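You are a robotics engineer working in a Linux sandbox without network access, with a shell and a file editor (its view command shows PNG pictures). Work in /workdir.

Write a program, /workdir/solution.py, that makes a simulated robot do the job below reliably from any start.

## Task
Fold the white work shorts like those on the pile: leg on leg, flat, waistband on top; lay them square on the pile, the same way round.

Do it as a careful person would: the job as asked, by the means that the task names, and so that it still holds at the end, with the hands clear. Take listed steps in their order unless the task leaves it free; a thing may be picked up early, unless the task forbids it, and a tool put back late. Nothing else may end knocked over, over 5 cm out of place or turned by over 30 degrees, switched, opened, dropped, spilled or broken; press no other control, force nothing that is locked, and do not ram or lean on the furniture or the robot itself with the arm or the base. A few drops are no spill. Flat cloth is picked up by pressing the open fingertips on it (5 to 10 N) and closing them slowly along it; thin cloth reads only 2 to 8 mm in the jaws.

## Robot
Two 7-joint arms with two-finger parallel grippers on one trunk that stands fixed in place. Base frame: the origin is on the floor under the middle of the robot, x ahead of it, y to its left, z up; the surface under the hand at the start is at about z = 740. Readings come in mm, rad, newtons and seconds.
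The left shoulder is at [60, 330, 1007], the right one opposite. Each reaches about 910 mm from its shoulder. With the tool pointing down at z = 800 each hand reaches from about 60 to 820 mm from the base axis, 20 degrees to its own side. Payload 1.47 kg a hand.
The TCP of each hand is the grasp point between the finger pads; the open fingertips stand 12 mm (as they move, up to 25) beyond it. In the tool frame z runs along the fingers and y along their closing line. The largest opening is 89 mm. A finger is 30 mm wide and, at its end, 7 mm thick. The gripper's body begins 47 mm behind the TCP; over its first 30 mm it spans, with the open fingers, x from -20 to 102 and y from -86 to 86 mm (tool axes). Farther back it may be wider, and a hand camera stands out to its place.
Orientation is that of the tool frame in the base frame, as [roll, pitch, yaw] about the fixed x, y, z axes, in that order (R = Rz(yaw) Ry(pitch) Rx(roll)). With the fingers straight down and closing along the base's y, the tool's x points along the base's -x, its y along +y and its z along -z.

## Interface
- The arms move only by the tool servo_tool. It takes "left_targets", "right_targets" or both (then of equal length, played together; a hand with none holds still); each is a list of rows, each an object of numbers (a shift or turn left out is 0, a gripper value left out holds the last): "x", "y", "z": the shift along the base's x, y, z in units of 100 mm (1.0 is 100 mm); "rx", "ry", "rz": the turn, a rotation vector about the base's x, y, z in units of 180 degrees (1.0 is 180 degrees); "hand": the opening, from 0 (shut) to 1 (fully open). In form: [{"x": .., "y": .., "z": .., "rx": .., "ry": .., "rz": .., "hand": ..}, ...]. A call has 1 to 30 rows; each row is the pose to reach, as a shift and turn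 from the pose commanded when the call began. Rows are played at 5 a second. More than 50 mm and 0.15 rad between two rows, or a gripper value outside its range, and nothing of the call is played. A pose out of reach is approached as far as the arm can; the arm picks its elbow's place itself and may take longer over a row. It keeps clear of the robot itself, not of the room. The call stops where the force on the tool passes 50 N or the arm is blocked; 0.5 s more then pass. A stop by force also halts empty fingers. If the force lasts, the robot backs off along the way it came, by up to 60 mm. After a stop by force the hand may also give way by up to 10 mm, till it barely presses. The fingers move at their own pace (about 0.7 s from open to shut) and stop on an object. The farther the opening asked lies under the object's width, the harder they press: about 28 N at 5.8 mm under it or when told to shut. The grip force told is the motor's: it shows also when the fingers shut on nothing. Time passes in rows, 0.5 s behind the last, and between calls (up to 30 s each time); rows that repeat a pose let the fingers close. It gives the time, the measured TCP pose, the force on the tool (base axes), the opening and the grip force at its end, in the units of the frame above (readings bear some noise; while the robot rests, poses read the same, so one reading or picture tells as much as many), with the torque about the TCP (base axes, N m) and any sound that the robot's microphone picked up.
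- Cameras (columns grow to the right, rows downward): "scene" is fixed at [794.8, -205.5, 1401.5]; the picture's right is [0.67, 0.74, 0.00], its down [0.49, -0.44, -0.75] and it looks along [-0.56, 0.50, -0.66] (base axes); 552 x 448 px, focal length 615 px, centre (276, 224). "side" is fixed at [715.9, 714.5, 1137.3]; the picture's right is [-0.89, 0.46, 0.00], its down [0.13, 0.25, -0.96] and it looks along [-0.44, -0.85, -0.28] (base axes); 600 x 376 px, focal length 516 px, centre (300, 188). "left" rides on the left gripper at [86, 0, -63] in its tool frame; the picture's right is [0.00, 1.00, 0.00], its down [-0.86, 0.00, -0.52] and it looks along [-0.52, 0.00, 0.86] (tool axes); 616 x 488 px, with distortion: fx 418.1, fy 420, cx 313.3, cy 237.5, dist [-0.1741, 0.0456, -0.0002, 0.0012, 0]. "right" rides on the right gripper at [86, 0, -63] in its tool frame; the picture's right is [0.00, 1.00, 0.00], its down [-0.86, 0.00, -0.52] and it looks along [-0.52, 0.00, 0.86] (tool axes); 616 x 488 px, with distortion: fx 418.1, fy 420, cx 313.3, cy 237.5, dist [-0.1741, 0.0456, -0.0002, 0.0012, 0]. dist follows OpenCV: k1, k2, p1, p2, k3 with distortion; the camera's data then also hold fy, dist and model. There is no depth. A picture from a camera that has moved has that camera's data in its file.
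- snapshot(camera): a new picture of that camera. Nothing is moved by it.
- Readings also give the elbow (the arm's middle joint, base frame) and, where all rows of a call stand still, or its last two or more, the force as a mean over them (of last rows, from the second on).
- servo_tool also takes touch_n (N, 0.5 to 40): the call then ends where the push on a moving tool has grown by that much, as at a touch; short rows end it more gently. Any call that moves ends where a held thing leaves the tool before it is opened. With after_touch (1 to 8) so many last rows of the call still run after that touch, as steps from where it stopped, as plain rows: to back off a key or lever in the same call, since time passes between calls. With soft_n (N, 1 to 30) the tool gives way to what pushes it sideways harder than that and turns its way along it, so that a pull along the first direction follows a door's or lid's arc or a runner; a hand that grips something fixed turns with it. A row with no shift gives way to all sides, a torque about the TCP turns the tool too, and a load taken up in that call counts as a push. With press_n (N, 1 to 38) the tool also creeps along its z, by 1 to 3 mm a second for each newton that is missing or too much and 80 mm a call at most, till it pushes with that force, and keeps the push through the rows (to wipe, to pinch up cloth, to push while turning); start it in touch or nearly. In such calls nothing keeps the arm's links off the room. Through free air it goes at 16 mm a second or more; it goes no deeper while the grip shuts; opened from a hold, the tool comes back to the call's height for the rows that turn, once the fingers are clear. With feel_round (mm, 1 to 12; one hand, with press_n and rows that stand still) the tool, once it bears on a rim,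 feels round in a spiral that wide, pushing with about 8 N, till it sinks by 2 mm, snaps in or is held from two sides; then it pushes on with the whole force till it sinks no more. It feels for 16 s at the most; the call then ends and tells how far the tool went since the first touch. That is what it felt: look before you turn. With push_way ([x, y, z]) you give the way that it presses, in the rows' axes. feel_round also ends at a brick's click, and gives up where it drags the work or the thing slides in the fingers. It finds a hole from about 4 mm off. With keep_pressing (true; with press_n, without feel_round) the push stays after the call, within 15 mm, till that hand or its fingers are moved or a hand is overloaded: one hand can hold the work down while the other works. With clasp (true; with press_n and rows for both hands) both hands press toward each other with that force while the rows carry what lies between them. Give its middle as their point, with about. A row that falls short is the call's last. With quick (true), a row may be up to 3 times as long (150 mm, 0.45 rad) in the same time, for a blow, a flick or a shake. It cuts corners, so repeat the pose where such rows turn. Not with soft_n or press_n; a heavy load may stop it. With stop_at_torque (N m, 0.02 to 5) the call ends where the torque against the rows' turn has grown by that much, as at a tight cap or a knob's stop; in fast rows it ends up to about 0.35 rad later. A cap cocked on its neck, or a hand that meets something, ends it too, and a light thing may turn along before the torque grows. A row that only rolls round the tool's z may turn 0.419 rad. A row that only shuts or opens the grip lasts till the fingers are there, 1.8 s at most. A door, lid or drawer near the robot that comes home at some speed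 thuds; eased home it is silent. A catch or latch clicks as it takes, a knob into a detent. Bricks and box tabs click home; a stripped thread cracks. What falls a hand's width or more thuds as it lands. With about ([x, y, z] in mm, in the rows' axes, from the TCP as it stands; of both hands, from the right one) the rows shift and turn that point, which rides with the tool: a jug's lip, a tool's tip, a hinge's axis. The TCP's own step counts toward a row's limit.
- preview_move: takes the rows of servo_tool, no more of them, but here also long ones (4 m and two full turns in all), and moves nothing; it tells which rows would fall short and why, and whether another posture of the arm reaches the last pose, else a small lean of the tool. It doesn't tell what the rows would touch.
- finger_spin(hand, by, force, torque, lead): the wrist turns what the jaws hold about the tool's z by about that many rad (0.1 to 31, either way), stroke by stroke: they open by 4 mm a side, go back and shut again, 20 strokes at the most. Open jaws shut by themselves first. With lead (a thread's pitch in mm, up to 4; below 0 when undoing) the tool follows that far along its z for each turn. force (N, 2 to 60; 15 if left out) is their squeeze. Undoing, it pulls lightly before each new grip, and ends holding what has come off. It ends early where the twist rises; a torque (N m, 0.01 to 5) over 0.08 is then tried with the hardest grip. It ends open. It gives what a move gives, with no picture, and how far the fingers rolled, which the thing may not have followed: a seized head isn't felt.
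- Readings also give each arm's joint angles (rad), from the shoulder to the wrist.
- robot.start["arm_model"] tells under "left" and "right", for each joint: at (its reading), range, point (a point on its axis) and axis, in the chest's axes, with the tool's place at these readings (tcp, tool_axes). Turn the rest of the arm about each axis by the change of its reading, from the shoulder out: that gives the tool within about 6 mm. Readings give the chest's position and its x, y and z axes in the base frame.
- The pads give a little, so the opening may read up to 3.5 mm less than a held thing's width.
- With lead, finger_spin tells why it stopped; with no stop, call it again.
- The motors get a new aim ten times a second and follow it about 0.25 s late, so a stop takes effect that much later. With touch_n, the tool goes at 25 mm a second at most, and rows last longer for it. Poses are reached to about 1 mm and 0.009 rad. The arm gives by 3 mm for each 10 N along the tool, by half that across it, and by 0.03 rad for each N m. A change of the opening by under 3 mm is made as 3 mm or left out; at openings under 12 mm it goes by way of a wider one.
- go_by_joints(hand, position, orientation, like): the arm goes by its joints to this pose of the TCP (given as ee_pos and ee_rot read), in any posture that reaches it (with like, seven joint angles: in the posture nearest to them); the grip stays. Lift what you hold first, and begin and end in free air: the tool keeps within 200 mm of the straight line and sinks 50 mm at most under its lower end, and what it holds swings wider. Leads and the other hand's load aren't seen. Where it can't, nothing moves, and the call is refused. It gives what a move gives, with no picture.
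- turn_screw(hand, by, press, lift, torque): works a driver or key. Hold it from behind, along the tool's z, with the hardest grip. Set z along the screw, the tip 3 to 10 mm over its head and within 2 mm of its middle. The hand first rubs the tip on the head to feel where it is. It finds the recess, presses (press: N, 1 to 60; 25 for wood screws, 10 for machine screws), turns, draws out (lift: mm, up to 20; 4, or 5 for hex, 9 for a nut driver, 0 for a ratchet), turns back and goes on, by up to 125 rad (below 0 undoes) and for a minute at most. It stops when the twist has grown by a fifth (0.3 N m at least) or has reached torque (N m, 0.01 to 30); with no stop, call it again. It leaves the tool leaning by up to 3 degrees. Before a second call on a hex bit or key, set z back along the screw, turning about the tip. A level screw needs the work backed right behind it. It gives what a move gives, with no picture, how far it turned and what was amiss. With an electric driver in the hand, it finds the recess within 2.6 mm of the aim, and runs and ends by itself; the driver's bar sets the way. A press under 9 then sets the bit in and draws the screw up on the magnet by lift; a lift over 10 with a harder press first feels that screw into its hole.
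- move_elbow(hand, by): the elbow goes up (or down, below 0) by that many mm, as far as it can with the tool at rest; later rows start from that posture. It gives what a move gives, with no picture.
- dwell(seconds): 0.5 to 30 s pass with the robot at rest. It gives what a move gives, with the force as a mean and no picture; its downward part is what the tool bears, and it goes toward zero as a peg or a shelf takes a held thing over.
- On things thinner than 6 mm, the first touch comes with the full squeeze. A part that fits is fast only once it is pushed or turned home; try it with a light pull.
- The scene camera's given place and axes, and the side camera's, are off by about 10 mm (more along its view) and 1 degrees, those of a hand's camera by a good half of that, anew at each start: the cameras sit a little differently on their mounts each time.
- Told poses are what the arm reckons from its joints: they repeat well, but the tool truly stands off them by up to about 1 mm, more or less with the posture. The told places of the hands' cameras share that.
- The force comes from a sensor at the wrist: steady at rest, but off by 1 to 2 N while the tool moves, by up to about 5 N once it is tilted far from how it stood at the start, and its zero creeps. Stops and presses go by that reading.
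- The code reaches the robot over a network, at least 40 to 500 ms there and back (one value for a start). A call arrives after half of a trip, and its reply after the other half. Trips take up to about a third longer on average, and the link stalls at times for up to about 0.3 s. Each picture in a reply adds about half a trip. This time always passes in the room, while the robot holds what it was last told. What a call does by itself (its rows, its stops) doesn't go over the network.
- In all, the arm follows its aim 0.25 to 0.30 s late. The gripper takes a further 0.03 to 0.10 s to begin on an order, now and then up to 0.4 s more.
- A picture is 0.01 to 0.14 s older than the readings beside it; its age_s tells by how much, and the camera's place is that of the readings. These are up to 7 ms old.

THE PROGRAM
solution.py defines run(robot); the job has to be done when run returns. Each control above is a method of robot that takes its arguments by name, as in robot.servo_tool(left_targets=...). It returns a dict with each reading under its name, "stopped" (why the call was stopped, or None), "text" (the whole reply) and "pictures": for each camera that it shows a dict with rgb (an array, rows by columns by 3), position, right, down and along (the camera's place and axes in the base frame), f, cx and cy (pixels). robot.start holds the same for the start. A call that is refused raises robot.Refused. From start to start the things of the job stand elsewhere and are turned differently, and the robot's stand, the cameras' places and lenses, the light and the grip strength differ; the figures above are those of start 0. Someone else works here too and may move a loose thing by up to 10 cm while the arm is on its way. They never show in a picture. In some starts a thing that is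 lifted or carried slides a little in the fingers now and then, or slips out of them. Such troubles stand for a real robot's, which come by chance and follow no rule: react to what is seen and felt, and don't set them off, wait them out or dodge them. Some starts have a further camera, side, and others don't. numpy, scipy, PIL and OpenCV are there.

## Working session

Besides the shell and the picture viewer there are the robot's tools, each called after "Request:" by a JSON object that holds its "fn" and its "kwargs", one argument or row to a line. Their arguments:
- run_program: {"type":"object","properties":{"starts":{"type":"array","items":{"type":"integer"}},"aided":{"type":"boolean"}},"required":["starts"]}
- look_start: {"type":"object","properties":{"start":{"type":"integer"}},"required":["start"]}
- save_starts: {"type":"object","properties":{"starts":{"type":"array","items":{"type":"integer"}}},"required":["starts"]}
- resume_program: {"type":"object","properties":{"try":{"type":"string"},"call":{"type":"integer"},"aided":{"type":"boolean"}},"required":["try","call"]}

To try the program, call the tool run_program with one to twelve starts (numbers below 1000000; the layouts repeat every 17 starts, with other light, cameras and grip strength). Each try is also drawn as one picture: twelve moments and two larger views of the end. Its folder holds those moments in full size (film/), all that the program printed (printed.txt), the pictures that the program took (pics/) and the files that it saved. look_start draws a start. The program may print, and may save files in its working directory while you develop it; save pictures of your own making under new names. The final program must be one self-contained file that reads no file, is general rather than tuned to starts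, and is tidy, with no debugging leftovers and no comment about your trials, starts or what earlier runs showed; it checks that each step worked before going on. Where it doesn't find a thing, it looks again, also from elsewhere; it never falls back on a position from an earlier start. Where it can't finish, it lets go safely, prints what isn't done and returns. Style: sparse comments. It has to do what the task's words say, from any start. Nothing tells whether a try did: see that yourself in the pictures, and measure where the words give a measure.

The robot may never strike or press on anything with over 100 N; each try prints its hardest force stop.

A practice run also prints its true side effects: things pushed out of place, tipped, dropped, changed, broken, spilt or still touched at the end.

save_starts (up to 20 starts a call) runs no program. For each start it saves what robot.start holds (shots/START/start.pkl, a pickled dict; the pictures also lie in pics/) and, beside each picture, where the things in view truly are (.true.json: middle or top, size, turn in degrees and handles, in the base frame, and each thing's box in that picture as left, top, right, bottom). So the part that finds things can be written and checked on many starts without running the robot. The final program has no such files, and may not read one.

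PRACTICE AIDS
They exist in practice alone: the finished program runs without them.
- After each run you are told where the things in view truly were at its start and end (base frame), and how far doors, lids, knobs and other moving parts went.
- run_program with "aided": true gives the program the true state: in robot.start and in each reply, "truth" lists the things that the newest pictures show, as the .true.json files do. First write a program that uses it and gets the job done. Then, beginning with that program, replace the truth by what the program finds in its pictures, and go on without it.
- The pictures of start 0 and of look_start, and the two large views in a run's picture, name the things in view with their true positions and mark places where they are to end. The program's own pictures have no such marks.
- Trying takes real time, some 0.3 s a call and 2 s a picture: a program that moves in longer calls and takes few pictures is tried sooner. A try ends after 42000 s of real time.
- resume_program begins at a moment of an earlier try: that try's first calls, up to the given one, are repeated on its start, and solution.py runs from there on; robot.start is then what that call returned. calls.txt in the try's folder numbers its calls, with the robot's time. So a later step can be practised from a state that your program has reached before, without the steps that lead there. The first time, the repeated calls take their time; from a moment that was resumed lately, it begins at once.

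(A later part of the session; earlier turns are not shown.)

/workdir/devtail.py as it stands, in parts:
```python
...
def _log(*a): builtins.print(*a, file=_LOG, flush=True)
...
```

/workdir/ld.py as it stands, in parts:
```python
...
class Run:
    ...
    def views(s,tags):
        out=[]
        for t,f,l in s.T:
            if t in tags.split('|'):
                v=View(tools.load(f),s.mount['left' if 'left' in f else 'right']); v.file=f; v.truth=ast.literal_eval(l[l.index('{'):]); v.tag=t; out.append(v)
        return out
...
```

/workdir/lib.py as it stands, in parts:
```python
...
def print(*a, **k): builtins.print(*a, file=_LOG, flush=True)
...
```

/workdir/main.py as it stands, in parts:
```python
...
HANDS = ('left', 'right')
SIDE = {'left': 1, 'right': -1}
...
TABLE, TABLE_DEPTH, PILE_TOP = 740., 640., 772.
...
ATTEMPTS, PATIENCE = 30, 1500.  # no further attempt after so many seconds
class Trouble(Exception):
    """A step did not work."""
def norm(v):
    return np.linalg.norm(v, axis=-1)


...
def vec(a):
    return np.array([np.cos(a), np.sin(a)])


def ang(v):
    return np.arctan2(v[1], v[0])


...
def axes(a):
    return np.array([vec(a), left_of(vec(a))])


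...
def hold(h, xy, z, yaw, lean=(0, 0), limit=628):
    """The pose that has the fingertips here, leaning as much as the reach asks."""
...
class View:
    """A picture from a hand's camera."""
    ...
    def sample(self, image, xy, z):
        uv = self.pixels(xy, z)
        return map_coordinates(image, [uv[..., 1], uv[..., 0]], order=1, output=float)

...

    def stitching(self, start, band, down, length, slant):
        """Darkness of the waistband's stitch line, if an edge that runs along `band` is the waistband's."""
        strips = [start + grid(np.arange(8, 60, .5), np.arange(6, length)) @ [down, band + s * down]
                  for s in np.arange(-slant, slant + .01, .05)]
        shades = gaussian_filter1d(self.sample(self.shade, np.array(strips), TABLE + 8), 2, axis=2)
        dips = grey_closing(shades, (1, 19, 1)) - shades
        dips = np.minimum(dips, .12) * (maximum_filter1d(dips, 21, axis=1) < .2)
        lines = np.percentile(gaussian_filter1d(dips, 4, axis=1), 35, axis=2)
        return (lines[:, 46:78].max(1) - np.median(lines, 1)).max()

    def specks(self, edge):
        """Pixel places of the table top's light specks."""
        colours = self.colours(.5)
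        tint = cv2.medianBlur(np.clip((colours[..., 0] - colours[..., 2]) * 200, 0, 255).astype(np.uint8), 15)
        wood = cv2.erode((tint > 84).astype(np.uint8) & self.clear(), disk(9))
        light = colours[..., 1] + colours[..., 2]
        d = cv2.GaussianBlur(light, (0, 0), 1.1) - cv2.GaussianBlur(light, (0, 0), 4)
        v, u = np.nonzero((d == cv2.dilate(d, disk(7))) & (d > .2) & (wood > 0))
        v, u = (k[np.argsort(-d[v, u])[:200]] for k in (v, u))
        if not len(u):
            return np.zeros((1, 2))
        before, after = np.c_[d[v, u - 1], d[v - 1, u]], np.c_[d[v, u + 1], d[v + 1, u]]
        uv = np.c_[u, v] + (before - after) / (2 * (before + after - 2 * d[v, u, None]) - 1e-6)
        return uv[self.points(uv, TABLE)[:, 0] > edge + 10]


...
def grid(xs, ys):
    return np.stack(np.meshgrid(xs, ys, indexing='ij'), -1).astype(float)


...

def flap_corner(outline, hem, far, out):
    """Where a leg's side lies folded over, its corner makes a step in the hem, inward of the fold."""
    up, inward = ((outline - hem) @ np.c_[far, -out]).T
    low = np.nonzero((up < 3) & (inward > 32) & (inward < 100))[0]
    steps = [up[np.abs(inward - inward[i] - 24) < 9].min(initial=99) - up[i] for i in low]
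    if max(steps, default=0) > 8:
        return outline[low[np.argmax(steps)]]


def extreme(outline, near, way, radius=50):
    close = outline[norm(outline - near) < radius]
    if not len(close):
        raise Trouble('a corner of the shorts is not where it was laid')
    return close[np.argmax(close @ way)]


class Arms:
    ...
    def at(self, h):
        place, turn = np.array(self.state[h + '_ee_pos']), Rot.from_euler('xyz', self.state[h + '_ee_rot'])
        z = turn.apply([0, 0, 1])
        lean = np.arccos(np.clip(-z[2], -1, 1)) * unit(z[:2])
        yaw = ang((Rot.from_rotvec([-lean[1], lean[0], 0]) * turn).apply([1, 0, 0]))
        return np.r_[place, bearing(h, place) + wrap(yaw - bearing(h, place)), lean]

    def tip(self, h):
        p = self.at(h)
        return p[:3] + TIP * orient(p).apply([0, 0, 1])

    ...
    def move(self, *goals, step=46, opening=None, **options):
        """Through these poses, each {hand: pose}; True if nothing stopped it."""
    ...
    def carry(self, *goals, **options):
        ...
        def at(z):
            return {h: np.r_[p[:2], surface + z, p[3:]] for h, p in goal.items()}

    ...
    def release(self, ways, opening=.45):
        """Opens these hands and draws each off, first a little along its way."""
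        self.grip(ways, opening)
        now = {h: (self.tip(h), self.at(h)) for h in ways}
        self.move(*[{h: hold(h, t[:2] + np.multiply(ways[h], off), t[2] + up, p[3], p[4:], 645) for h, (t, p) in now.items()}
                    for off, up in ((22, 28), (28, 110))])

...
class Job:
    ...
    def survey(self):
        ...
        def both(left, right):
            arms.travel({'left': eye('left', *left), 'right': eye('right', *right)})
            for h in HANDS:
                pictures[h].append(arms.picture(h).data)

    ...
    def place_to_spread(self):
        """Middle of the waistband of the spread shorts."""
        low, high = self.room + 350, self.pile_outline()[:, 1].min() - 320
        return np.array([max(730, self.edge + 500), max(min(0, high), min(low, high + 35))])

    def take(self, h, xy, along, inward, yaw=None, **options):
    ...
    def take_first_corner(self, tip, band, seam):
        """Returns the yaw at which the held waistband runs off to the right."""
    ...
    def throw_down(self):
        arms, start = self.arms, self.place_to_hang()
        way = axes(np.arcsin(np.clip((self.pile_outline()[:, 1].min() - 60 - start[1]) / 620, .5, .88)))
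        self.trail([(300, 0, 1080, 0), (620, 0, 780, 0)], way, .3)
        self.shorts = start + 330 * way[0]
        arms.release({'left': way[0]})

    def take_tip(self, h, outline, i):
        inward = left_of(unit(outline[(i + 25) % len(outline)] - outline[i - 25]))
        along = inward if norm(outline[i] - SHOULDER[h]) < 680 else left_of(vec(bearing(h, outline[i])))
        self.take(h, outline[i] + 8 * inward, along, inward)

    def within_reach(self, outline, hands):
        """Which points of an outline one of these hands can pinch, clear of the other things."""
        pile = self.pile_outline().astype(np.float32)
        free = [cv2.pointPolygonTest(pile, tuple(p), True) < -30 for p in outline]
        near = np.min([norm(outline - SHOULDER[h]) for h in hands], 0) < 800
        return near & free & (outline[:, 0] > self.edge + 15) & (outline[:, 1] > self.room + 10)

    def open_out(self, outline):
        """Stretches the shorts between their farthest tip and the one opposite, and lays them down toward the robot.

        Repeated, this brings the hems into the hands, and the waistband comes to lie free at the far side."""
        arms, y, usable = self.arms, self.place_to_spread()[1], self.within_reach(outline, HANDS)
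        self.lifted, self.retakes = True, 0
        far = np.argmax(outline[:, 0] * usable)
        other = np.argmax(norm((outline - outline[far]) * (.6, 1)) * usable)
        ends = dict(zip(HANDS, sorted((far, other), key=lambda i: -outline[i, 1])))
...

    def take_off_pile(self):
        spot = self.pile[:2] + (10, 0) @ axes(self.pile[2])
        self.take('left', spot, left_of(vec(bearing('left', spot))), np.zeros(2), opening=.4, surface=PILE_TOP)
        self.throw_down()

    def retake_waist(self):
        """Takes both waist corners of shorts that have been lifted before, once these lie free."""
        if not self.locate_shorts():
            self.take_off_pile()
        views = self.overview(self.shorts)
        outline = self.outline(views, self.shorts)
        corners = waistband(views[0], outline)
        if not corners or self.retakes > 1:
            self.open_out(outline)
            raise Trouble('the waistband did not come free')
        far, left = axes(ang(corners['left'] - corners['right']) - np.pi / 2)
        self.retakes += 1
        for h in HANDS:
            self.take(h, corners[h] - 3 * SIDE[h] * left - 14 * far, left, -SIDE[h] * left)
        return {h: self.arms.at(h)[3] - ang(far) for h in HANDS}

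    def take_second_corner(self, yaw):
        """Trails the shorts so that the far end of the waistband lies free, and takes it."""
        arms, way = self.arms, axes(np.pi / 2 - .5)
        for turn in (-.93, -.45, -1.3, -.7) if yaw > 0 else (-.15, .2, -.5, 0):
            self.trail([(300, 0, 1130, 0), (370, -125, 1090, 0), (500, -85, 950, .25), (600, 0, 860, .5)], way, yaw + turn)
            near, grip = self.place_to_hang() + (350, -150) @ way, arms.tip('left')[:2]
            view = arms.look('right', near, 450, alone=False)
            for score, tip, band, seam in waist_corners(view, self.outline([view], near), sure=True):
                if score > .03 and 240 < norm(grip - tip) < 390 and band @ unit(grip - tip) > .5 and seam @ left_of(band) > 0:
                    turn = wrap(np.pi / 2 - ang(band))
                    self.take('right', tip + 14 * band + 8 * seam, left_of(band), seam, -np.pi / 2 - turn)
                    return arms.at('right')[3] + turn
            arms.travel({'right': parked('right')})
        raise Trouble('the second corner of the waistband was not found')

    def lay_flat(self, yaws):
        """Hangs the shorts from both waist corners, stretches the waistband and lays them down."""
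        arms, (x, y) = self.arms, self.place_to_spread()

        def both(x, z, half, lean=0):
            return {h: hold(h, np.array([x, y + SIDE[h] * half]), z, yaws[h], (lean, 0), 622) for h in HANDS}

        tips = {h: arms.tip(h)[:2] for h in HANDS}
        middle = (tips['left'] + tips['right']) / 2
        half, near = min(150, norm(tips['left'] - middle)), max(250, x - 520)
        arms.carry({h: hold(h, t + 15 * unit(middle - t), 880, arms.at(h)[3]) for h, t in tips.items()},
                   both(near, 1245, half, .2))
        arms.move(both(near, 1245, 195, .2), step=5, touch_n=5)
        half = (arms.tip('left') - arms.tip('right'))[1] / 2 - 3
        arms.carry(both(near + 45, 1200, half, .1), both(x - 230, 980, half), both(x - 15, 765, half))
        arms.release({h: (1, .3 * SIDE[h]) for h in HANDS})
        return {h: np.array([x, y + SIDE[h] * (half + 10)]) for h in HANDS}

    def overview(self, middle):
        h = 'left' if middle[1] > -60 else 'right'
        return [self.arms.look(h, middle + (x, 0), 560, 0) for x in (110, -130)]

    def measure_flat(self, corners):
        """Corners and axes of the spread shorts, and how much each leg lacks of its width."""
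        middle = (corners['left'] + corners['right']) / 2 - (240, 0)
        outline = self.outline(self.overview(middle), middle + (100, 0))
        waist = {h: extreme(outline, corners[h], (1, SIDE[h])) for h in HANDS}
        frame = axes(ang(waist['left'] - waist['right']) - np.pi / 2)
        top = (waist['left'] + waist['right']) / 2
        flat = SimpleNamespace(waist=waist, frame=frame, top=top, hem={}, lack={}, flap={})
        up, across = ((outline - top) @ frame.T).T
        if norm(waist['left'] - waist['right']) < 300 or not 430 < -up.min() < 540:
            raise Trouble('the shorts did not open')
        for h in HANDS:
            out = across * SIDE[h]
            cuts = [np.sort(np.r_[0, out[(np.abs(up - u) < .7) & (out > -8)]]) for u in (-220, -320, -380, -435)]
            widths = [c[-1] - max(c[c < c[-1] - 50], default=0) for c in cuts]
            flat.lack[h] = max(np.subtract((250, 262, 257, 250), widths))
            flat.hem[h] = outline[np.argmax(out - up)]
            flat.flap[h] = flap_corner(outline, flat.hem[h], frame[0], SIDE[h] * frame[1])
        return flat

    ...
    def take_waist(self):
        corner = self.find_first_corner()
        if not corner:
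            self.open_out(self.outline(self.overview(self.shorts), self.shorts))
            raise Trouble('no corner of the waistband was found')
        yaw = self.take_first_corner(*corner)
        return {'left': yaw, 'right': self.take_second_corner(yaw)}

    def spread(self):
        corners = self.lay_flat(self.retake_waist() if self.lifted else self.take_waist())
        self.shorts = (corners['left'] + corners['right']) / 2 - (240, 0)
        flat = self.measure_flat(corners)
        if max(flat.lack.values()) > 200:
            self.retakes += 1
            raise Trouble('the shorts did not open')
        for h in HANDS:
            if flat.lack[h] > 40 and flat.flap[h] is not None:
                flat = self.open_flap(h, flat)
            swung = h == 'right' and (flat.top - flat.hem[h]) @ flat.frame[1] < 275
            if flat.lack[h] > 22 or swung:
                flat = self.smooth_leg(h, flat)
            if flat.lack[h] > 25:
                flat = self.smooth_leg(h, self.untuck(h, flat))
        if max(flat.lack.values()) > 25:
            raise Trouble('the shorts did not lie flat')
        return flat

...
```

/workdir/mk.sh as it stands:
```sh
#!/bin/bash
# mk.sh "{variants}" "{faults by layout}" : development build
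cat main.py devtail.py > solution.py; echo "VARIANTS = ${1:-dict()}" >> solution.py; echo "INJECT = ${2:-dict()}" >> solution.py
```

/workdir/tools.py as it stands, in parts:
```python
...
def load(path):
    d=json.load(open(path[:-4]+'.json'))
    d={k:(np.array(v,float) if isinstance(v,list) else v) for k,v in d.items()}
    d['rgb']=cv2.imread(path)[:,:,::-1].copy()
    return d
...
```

View /workdir/pics/s1.png

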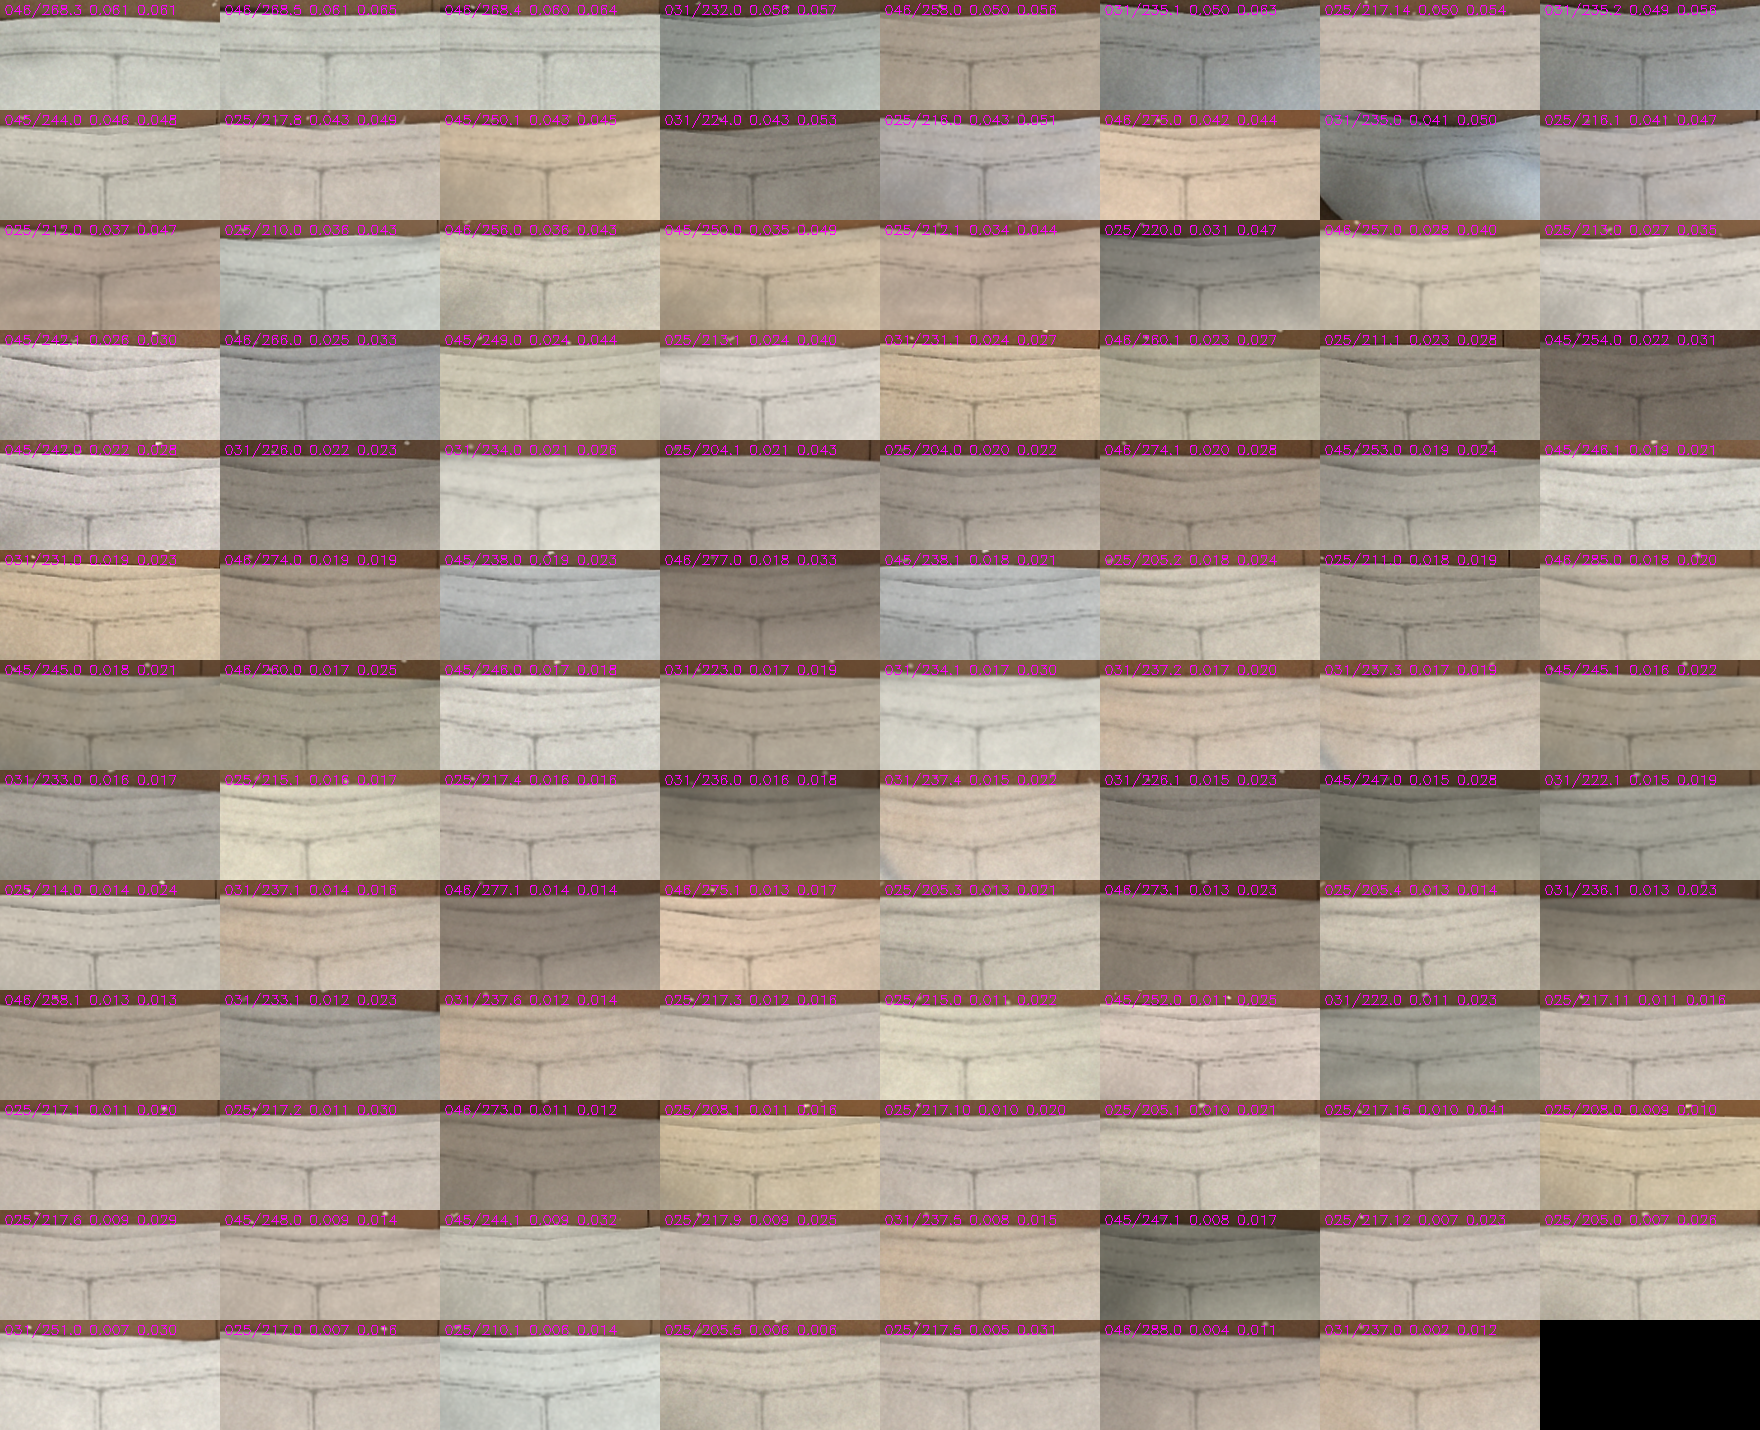

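```bash
cd /workdir; cp main.py main_045.py; python3 - <<'E'
s=open('main.py').read()
old=s[s.index("    def stitching(self, start, band, down, length, slant):"):s.index("    def specks(self, edge):")]
new='''    def lines(self, start, band, down, length, slants):
        """Darkness of thin lines that run along `band`, by slant and by distance from the start."""
        strips = [start + grid(np.arange(8, 60, .5), np.arange(6, length)) @ [down, band + s * down] for s in slants]
        shades = gaussian_filter1d(self.sample(self.shade, np.array(strips), TABLE + 8), 2, axis=2)
        dips = grey_closing(shades, (1, 19, 1)) - shades
        dips = np.minimum(dips, .12) * (maximum_filter1d(dips, 21, axis=1) < .2)
        return np.percentile(gaussian_filter1d(dips, 4, axis=1), 35, axis=2)

    def stitching(self, start, band, down, length, slant):
        """Darkness of the waistband's stitch line, if an edge that runs along `band` is the waistband's."""
        lines = self.lines(start, band, down, length, np.arange(-slant, slant + .01, .05))
        return (lines[:, 46:78].max(1) - np.median(lines, 1)).max()

'''
s=s.replace(old,new)
s=s.replace('''def flap_corner(outline''','''def kink(view, middle, frame):
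    """Bend in the middle of the waistband's stitch line: it dips to a point in front and is straight at the back."""
    slants = np.arange(-.3, .2, .025)
    halves = [view.lines(middle - 20 * frame[0], way, -frame[0], 90, slants) for way in (frame[1], -frame[1])]
    return -sum(slants[half.max(1).argmax()] for half in halves)


def flap_corner(outline''')
open('main.py','w').write(s)
E
cat > /tmp/face3.py <<'E'
import sys, pickle, numpy as np, cv2
sys.path.insert(0,'/workdir')
from main import *
res=pickle.load(open('/tmp/faces.pkl','rb'))
rows=[]
for r,n,f,data,m,o,w in res:
    v=View(data,m); fr=axes(ang(w['left']-w['right'])-np.pi/2); mid=(w['left']+w['right'])/2
    rows.append((round(float(kink(v,mid,fr)),3),r[5:],n))
rows.sort(); print(rows[:16]); print([r[0] for r in rows])
E
python3 /tmp/face3.py; for d in runs/01[0-7]_* runs/02[0-9]_*; do n=$(wc -l < $d/calls.txt); [ $n -gt 230 ] && echo -n "$d:$n "; done
```

```text
[(0.025, '046_start268', 4), (0.025, '046_start268', 5), (0.075, '046_start268', 3), (0.125, '025_start217', 14), (0.15, '025_start217', 2), (0.15, '025_start217', 8), (0.15, '031_start235', 0), (0.15, '046_start266', 0), (0.175, '025_start211', 0), (0.175, '025_start215', 0), (0.175, '025_start215', 1), (0.175, '025_start217', 3), (0.175, '025_start217', 4), (0.175, '025_start217', 6), (0.175, '025_start217', 15), (0.175, '031_start226', 1)]
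[0.025, 0.025, 0.075, 0.125, 0.15, 0.15, 0.15, 0.15, 0.175, 0.175, 0.175, 0.175, 0.175, 0.175, 0.175, 0.175, 0.175, 0.175, 0.175, 0.2, 0.2, 0.2, 0.2, 0.2, 0.2, 0.2, 0.2, 0.2, 0.2, 0.2, 0.225, 0.225, 0.225, 0.225, 0.225, 0.225, 0.225, 0.225, 0.225, 0.225, 0.225, 0.225, 0.225, 0.225, 0.225, 0.225, 0.225, 0.225, 0.225, 0.225, 0.225, 0.225, 0.225, 0.225, 0.225, 0.225, 0.225, 0.25, 0.25, 0.25, 0.25, 0.25, 0.25, 0.25, 0.25, 0.25, 0.25, 0.25, 0.25, 0.25, 0.25, 0.25, 0.25, 0.25, 0.25, 0.25, 0.25, 0.25, 0.275, 0.275, 0.275, 0.275, 0.275, 0.275, 0.275, 0.275, 0.275, 0.275, 0.275, 0.275, 0.275, 0.275, 0.275, 0.3, 0.3, 0.3, 0.3, 0.3, 0.3, 0.325, 0.375, 0.375, 0.425]
runs/011_start34:244 runs/011_start43:329 runs/012_start36:383 runs/012_start44:363 runs/012_start47:406 runs/013_start0:245 runs/013_start10:264 runs/013_start12:322 runs/013_start13:396 runs/013_start4:271 runs/013_start5:307 runs/013_start8:314 runs/013_start9:327 runs/014_start0:485 runs/014_start13:234 runs/014_start7:267 runs/015_start103:465 runs/015_start113:349 runs/016_start126:542 runs/016_start134:310 runs/017_start180:411 runs/017_start182:366 runs/017_start186:462 runs/025_start205:240 runs/025_start217:424 runs/027_start217:294 
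```

```bash
cd /workdir; for d in runs/012_start36 runs/013_start13 runs/014_start0 runs/016_start126 runs/017_start180 runs/017_start186 runs/025_start205; do echo "$d $(ls $d/pics 2>/dev/null | wc -l) $(ls $d/pics 2>/dev/null| head -12 | tr '\n' ' ')"; done; df -h /workdir | tail -1; cat devtail.py
```

```text
runs/012_start36 0 
runs/013_start13 0 
runs/014_start0 0 
runs/016_start126 0 
runs/017_start180 0 
runs/017_start186 0 
runs/025_start205 74 000_left.json 000_left.png 000_right.json 000_right.png 000_scene.json 000_scene.png 000_side.json 000_side.png 009_left.json 009_left.png 010_right.json 010_right.png 
/dev/vda        252G  3.2G   78G   4% /


# ---- development only ----
import builtins, time, zlib, functools, traceback
_LOG = open('log.txt', 'w'); _T0 = time.time(); _STACK = []
def _log(*a): builtins.print(*a, file=_LOG, flush=True)
def _fmt(v):
    if isinstance(v, SimpleNamespace): v = vars(v)
    if isinstance(v, dict): return '{' + ', '.join(f'{k}: {_fmt(x)}' for k, x in v.items()) + '}'
    if isinstance(v, (list, tuple)): return '[' + ', '.join(_fmt(x) for x in v[:6]) + ']'
    if isinstance(v, np.ndarray): return str(np.round(v, 2).tolist()) if v.size < 12 else f'<{v.shape}>'
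    if isinstance(v, (float, np.floating)): return str(round(float(v), 2))
    return str(v) if isinstance(v, (int, str, bool, np.integer, type(None))) else '.'
def _trace(fn, scope=True):
    @functools.wraps(fn)
    def g(*a, **k):
        if scope: _STACK.append(fn.__name__)
        try:
            r = fn(*a, **k); _log('=', fn.__name__, _fmt(r)); return r
        except Trouble as e:
            _log('= TROUBLE', fn.__name__, e); raise
        finally:
            if scope: _STACK.pop()
    return g
for _n, _f in list(vars(Job).items()):
    if callable(_f) and _n not in ('__init__', 'outline', 'outlines', 'pile_outline', 'place_to_spread', 'place_to_hang', 'overview', 'aside', 'within_reach', 'on_pile'): setattr(Job, _n, _trace(_f))
for _n in ('table_edge', 'mount_error', 'find_pile', 'waist_corners'): globals()[_n] = _trace(globals()[_n], False)
class _Robot:
    def __init__(s, r): s.r = r; s.start = r.start; s.Refused = r.Refused; s.n = 0; s.arms = Arms(r)
    def __getattr__(s, name):
        def call(**k):
            if time.time() - _T0 > LIMIT: raise TimeoutError
            s.n += 1; r = getattr(s.r, name)(**k); tag = _STACK[-1] if _STACK else ''
            if name == 'snapshot':
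                t = next((t for t in r.get('truth', []) if t['name'] == 'white work shorts'), None)
                p = [(t['centre'], t['yaw']) for t in r.get('truth', []) if t['name'].startswith('folded')]
                _log(f"snap {tag} ('{k['camera']}',)", {**({a: t[a] for a in ('own_corners', 'neck', 'lies_open', 'top_z', 'corners')} if t else {}), 'pile': p})
                return r
            s.arms.state = r
            _log(s.n, '/'.join(_STACK[-2:]), name[:5], 't', r['time'], 'real', round(time.time() - _T0), *[
                f"| {h[0]} {np.round(s.arms.at(h)[:3]).astype(int).tolist()} {np.round(s.arms.at(h)[3:], 2).tolist()} F{round(float(norm(np.array(r[h + '_wrist_force']))), 1)} w{r[h + '_width']} e{np.round(r[h + '_elbow']).astype(int).tolist()} q{np.round(r[h + '_joint angles'], 1).tolist()}"
                for h in HANDS if h + '_targets' in k or k.get('hand') == h])
            for l in r['text'].split('\n'):
                if l and not l.startswith(('left_', 'right_', 'time', 'chest', 'left joints', 'right joints', 'stops so', 'hardest press')) and 'as much as was asked' not in l: _log('   !', l)
            if tag in SPY and name == 'servo_tool' and len(k.get('left_targets', k.get('right_targets'))) > 3 and not k.get('quick'):
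                cam = 'side' if 'side' in s.start['pictures'] else 'scene'
                q = s.r.snapshot(camera=cam); t = next((t for t in q.get('truth', []) if t['name'] == 'white work shorts'), {})
                _log(f"snap spy_{tag} ('{cam}',)", {a: t.get(a) for a in ('own_corners', 'neck')})
            return r
        return call
SPY = (); LIMIT = 9800
_run = run
def run(robot):
    rng = np.random.default_rng(zlib.crc32(robot.start['pictures']['left']['rgb'].tobytes()))
    for name, values in VARIANTS.items():
        globals()[name] = values[rng.integers(len(values))]; _log('variant', name, globals()[name])
    _log('left', robot.start['left_ee_pos'])
    try: _run(_Robot(robot))
    except TimeoutError: _log('= TIMEOUT'); builtins.print('dev time limit')
_PILE = {0:(506,550),1:(517,533),2:(509,604),3:(575,303),4:(447,506),5:(464,398),6:(435,399),7:(596,423),8:(508,662),9:(468,496),10:(517,493),11:(636,322),12:(482,509),13:(614,336),14:(580,460),15:(493,601),16:(535,704)}
_FAULT = [None]
def _inject(name, when):
    fn = getattr(Job, name)
    def g(self, *a, **k):
        r = fn(self, *a, **k)
        if name == 'survey': _FAULT[0] = INJECT.get(min(_PILE, key=lambda i: norm(self.pile[:2] + (3, 1) - _PILE[i]))); _log('variant FAULT', _FAULT[0])
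        elif _FAULT[0] == when: _FAULT[0] = None; _log('= INJECTED', when); raise Trouble('injected')
        return r
    setattr(Job, name, g)
_inject('survey', 0); _inject('measure_half', 'half'); _inject('overhang', 'pile'); _inject('measure_flat', 'flat')
_carry = Arms.carry
def _dropping(self, *goals, **k):
    _carry(self, *goals, **k)
    if _STACK and (_FAULT[0], _STACK[-1]) in (('drop', 'lay_on_pile'), ('hang', 'lay_flat')):
        _FAULT[0] = None; _log('= INJECTED drop'); self.grip(['right'], .3); self.grip(['right'], 0)
Arms.carry = _dropping
_ffc = Job.find_first_corner
def _no_corner(self):
    if _FAULT[0] == 'heap': _FAULT[0] = None; _log('= INJECTED heap'); return None
    return _ffc(self)
Job.find_first_corner = _no_corner
_tsc = Job.take_second_corner
def _fall(self, yaw):
    if _FAULT[0] == 'fall':
        _FAULT[0] = None; _log('= INJECTED fall'); self.lifted = True; a = self.arms
        a.carry({'left': hold('left', a.tip('left')[:2], 870, a.at('left')[3])}, {'left': hold('left', self.place_to_spread() - (260, 0), 1330, yaw - .9)})
        a.grip(['left'], .3); a.grip(['left'], 0); raise Trouble('fell')
    return _tsc(self, yaw)
Job.take_second_corner = _fall
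STOP_FLAT = False
_spread = Job.spread
def _stop(self):
    r = _spread(self)
    if STOP_FLAT and _FAULT[0] is None: _log('= SPREAD_DONE'); raise TimeoutError
    return r
Job.spread = _stop
INJECT = {}
```

```bash
cd /workdir; python3 - <<'E'
s=open('main.py').read()

old=s[s.index("    def open_out(self, outline):"):s.index("    def take_off_pile(self):")]
new='''    def lay_toward_robot(self, yaws, half, *first):
        """Hangs the shorts from both hands, stretches them and lays them down with the held edge at the near side."""
        arms, y = self.arms, self.place_to_spread()[1]
        x, end = min(self.edge + 560, 790), max(self.edge + 45, 310)

        def both(x, z, half):
            return {h: hold(h, np.array([x, y + SIDE[h] * half]), z, yaws[h], limit=622) for h in HANDS}

        arms.carry(*first, both(x - 250, 1260, half))
        arms.move(both(x - 250, 1260, 275), step=5, touch_n=4)
        half = (arms.tip('left') - arms.tip('right'))[1] / 2 - 8
        arms.carry(both(x, 1260, half), both(x, 1235, half), both(x - 300, 950, half), both(end, 768, half))
        arms.release({h: (-.5, SIDE[h]) for h in HANDS})
        self.shorts = np.array([end + 220, y])

    def open_out(self, outline):
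        """Lays the shorts down anew, held by their farthest tip and the one opposite.

        Repeated, this brings the hems into the hands, and the waistband comes to lie free at the far side."""
        arms, usable = self.arms, self.within_reach(outline, HANDS)
        self.lifted, self.retakes = True, 0
        far = np.argmax(outline[:, 0] * usable)
        other = np.argmax(norm((outline - outline[far]) * (.6, 1)) * usable)
        ends = dict(zip(HANDS, sorted((far, other), key=lambda i: -outline[i, 1])))
        chord = outline[ends['left']] - outline[ends['right']]
        if chord[1] < 200 or not all(self.within_reach(outline, [h])[i] for h, i in ends.items()):
            usable = self.within_reach(outline, ['left'])
            if not usable.any():
                raise Trouble('the shorts are out of reach')
            self.take_tip('left', outline, np.argmax(norm(outline - outline.mean(0)) * usable))
            return self.throw_down()
        for h in HANDS:
            self.take_tip(h, outline, ends[h])
        tips, yaws = {h: arms.tip(h)[:2] for h in HANDS}, {h: arms.at(h)[3] + np.pi / 2 - ang(chord) for h in HANDS}
        half, depth, near = min(norm(chord) / 2 - 30, 250), min(abs(chord[0]), 440), outline[other, 0]

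        def tipped(near, angle):
            lift = {h: .95 * depth * vec(angle) * (ends[h] == far) for h in HANDS}
            return {h: hold(h, np.array([near + lift[h][0], tips[h][1]]), 850 + lift[h][1], arms.at(h)[3]) for h in HANDS}

        # Tipping the far end over toward the robot sheds a flap that lies on top.
        self.lay_toward_robot(yaws, half, tipped(near, .3), tipped(near + 30, 1.1), tipped(490, 2.1))

'''
s=s.replace(old,new)

old=s[s.index("        far, left = axes(ang(corners['left'] - corners['right']) - np.pi / 2)\n        self.retakes += 1"):s.index("    def take_second_corner(self, yaw):")]
new='''        self.retakes += 1
        return self.take_both_corners(corners)

    def take_both_corners(self, corners):
        far, left = axes(ang(corners['left'] - corners['right']) - np.pi / 2)
        for h in HANDS:
            self.take(h, corners[h] - 3 * SIDE[h] * left - 14 * far, left, -SIDE[h] * left)
        return {h: self.arms.at(h)[3] - ang(far) for h in HANDS}

'''
s=s.replace(old,new)

old='''        return {h: np.array([x, y + SIDE[h] * (half + 10)]) for h in HANDS}
'''
new='''        self.shorts = np.array([x - 240, y])
        flat = self.measure_flat({h: np.array([x, y + SIDE[h] * (half + 10)]) for h in HANDS})
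        if max(flat.lack.values()) > 200:
            self.retakes += 1
            raise Trouble('the shorts did not open')
        return flat
'''
assert old in s; s=s.replace(old,new)

old='''        outline = self.outline(self.overview(middle), middle + (100, 0))
        waist ='''
new='''        views = self.overview(middle)
        outline = self.outline(views, middle + (100, 0))
        waist ='''
assert old in s; s=s.replace(old,new)
old="top=top, hem={}, lack={}, flap={})"
new="top=top, kink=kink(views[0], top, frame), hem={}, lack={}, flap={})"
assert old in s; s=s.replace(old,new)

old=s[s.index("    def spread(self):"):s.index("        for h in HANDS:\n            if flat.lack[h] > 40")]
new='''    def turn_over(self, flat):
        """Brings the waistband near, where the left hand can take its other corner, and spreads the shorts from that."""
        self.lay_toward_robot(self.take_both_corners(flat.waist), 150)
        outline = self.outline(self.overview(self.shorts), self.shorts)
        yaw = self.take_first_corner(extreme(outline, self.shorts - (220, 165), (-1, -1)), vec(np.pi / 2), vec(0))
        return self.lay_flat({'left': yaw, 'right': self.take_second_corner(yaw)})

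    def spread(self):
        """Lays the shorts flat with their front up, so that the back comes outside as on the pile."""
        flat = self.lay_flat(self.retake_waist() if self.lifted else self.take_waist())
        if flat.kink < .09 and self.arms.state['time'] < PATIENCE / 2:
            flat = self.turn_over(flat)
'''
s=s.replace(old,new)
open('main.py','w').write(s)
E
diff main_045.py main.py | grep -c '^[<>]'; wc -l main.py
cat > forceturn.py <<'E'


# force one turn-over after the first lay; the program has to notice and turn back
_lay_flat = Job.lay_flat; _FORCED = [False]
def _forcing(self, yaws):
    flat = _lay_flat(self, yaws)
    _log('= KINK', round(float(flat.kink), 3), 't', self.arms.state['time'])
    if not _FORCED[0]:
        _FORCED[0] = True
        return self.turn_over(flat)
    return flat
Job.lay_flat = _forcing
STOP_FLAT = True
E
./mk.sh; cat forceturn.py >> solution.py; python3 -c "
import ast;ast.parse(open('solution.py').read())"; sed -n 1,60p dry3.py
```

```text
87
1024 main.py
import sys, runpy, numpy as np, tools, stage, dry
from cal import X0
from endview import PILE
for k in map(int,sys.argv[2:]):
    G=runpy.run_path('solution.py'); G=G['run'].__globals__
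    class D(dry.Dry):
        def snapshot(s,camera): return {'pictures':{camera:None},'text':'','stopped':None}
    j=G['Job'](G['_Robot'](D(k))); j.edge=X0[k]+4; x,y,a=PILE[k]; j.pile=np.array([x-3,y-1,np.radians(a)]); j.room={8:-189,15:-189,16:-189,0:-289,2:-289,10:-289,12:-289}.get(k,-340)
    j.locate_pile=lambda:None; j.arms.picture=lambda h:None; G['find_pile']=lambda v,e:(None,0); c=j.place_to_spread(); p0=j.pile.copy(); a0=j.aside(j.pile,245)
    try:
        j.bring_pile_near(245,c[1]+15+70); p1=j.pile.copy()
        j.lay_on_pile(c+(-260,15),c+(-260,-268)); j.pat_down(); j.put_pile_back()
    except G['Trouble'] as e: print(e)
    print(k,c.round(),a0,'moved',(p1-p0).round(),j.aside(p1,245))
    if sys.argv[1]=='v': print(''.join(l.split(' q[')[0][:200].rstrip()+' '+''.join(l.split('|')[2:]).split(' q[')[0]+'\n' for l in open('log.txt') if 'snap' not in l))
```

```bash
cd /workdir; tail -20 solution.py; diff main_045.py main.py | head -150
```

```text
    r = _spread(self)
    if STOP_FLAT and _FAULT[0] is None: _log('= SPREAD_DONE'); raise TimeoutError
    return r
Job.spread = _stop
INJECT = {}
VARIANTS = dict()
INJECT = dict()


# force one turn-over after the first lay; the program has to notice and turn back
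_lay_flat = Job.lay_flat; _FORCED = [False]
def _forcing(self, yaws):
    flat = _lay_flat(self, yaws)
    _log('= KINK', round(float(flat.kink), 3), 't', self.arms.state['time'])
    if not _FORCED[0]:
        _FORCED[0] = True
        return self.turn_over(flat)
    return flat
Job.lay_flat = _forcing
STOP_FLAT = True
181,184c181,183
<     def stitching(self, start, band, down, length, slant):
<         """Darkness of the waistband's stitch line, if an edge that runs along `band` is the waistband's."""
<         strips = [start + grid(np.arange(8, 60, .5), np.arange(6, length)) @ [down, band + s * down]
<                   for s in np.arange(-slant, slant + .01, .05)]
---
>     def lines(self, start, band, down, length, slants):
>         """Darkness of thin lines that run along `band`, by slant and by distance from the start."""
>         strips = [start + grid(np.arange(8, 60, .5), np.arange(6, length)) @ [down, band + s * down] for s in slants]
188c187,191
<         lines = np.percentile(gaussian_filter1d(dips, 4, axis=1), 35, axis=2)
---
>         return np.percentile(gaussian_filter1d(dips, 4, axis=1), 35, axis=2)
> 
>     def stitching(self, start, band, down, length, slant):
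>         """Darkness of the waistband's stitch line, if an edge that runs along `band` is the waistband's."""
>         lines = self.lines(start, band, down, length, np.arange(-slant, slant + .01, .05))
320a324,330
> def kink(view, middle, frame):
>     """Bend in the middle of the waistband's stitch line: it dips to a point in front and is straight at the back."""
>     slants = np.arange(-.3, .2, .025)
>     halves = [view.lines(middle - 20 * frame[0], way, -frame[0], 90, slants) for way in (frame[1], -frame[1])]
>     return -sum(slants[half.max(1).argmax()] for half in halves)
> 
> 
618a629,643
>     def lay_toward_robot(self, yaws, half, *first):
>         """Hangs the shorts from both hands, stretches them and lays them down with the held edge at the near side."""
>         arms, y = self.arms, self.place_to_spread()[1]
>         x, end = min(self.edge + 560, 790), max(self.edge + 45, 310)
> 
>         def both(x, z, half):
>             return {h: hold(h, np.array([x, y + SIDE[h] * half]), z, yaws[h], limit=622) for h in HANDS}
> 
>         arms.carry(*first, both(x - 250, 1260, half))
>         arms.move(both(x - 250, 1260, 275), step=5, touch_n=4)
>         half = (arms.tip('left') - arms.tip('right'))[1] / 2 - 8
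>         arms.carry(both(x, 1260, half), both(x, 1235, half), both(x - 300, 950, half), both(end, 768, half))
>         arms.release({h: (-.5, SIDE[h]) for h in HANDS})
>         self.shorts = np.array([end + 220, y])
> 
620c645
<         """Stretches the shorts between their farthest tip and the one opposite, and lays them down toward the robot.
---
>         """Lays the shorts down anew, held by their farthest tip and the one opposite.
623c648
<         arms, y, usable = self.arms, self.place_to_spread()[1], self.within_reach(outline, HANDS)
---
>         arms, usable = self.arms, self.within_reach(outline, HANDS)
638,639c663
<         x, end, half = min(self.edge + 560, 790), max(self.edge + 45, 310), min(norm(chord) / 2 - 30, 250)
<         depth = min(abs(chord[0]), 440)
---
>         half, depth, near = min(norm(chord) / 2 - 30, 250), min(abs(chord[0]), 440), outline[other, 0]
645,647d668
<         def both(x, z, half):
<             return {h: hold(h, np.array([x, y + SIDE[h] * half]), z, yaws[h], limit=622) for h in HANDS}
< 
649,655c670
<         near = outline[other, 0]
<         arms.carry(tipped(near, .3), tipped(near + 30, 1.1), tipped(490, 2.1), both(x - 250, 1260, half))
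<         arms.move(both(x - 250, 1260, 275), step=5, touch_n=4)
<         half = (arms.tip('left') - arms.tip('right'))[1] / 2 - 8
<         arms.carry(both(x, 1260, half), both(x, 1235, half), both(x - 300, 950, half), both(end, 768, half))
<         arms.release({h: (-.5, SIDE[h]) for h in HANDS})
<         self.shorts = np.array([end + 220, y])
---
>         self.lay_toward_robot(yaws, half, tipped(near, .3), tipped(near + 30, 1.1), tipped(490, 2.1))
672d686
<         far, left = axes(ang(corners['left'] - corners['right']) - np.pi / 2)
673a688,691
>         return self.take_both_corners(corners)
> 
>     def take_both_corners(self, corners):
>         far, left = axes(ang(corners['left'] - corners['right']) - np.pi / 2)
709c727,732
<         return {h: np.array([x, y + SIDE[h] * (half + 10)]) for h in HANDS}
---
>         self.shorts = np.array([x - 240, y])
>         flat = self.measure_flat({h: np.array([x, y + SIDE[h] * (half + 10)]) for h in HANDS})
>         if max(flat.lack.values()) > 200:
>             self.retakes += 1
>             raise Trouble('the shorts did not open')
>         return flat
718c741,742
<         outline = self.outline(self.overview(middle), middle + (100, 0))
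---
>         views = self.overview(middle)
>         outline = self.outline(views, middle + (100, 0))
722c746
<         flat = SimpleNamespace(waist=waist, frame=frame, top=top, hem={}, lack={}, flap={})
---
>         flat = SimpleNamespace(waist=waist, frame=frame, top=top, kink=kink(views[0], top, frame), hem={}, lack={}, flap={})
768a793,799
>     def turn_over(self, flat):
>         """Brings the waistband near, where the left hand can take its other corner, and spreads the shorts from that."""
>         self.lay_toward_robot(self.take_both_corners(flat.waist), 150)
>         outline = self.outline(self.overview(self.shorts), self.shorts)
>         yaw = self.take_first_corner(extreme(outline, self.shorts - (220, 165), (-1, -1)), vec(np.pi / 2), vec(0))
>         return self.lay_flat({'left': yaw, 'right': self.take_second_corner(yaw)})
> 
770,775c801,804
<         corners = self.lay_flat(self.retake_waist() if self.lifted else self.take_waist())
<         self.shorts = (corners['left'] + corners['right']) / 2 - (240, 0)
<         flat = self.measure_flat(corners)
<         if max(flat.lack.values()) > 200:
<             self.retakes += 1
<             raise Trouble('the shorts did not open')
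---
>         """Lays the shorts flat with their front up, so that the back comes outside as on the pile."""
>         flat = self.lay_flat(self.retake_waist() if self.lifted else self.take_waist())
>         if flat.kink < .09 and self.arms.state['time'] < PATIENCE / 2:
>             flat = self.turn_over(flat)
```

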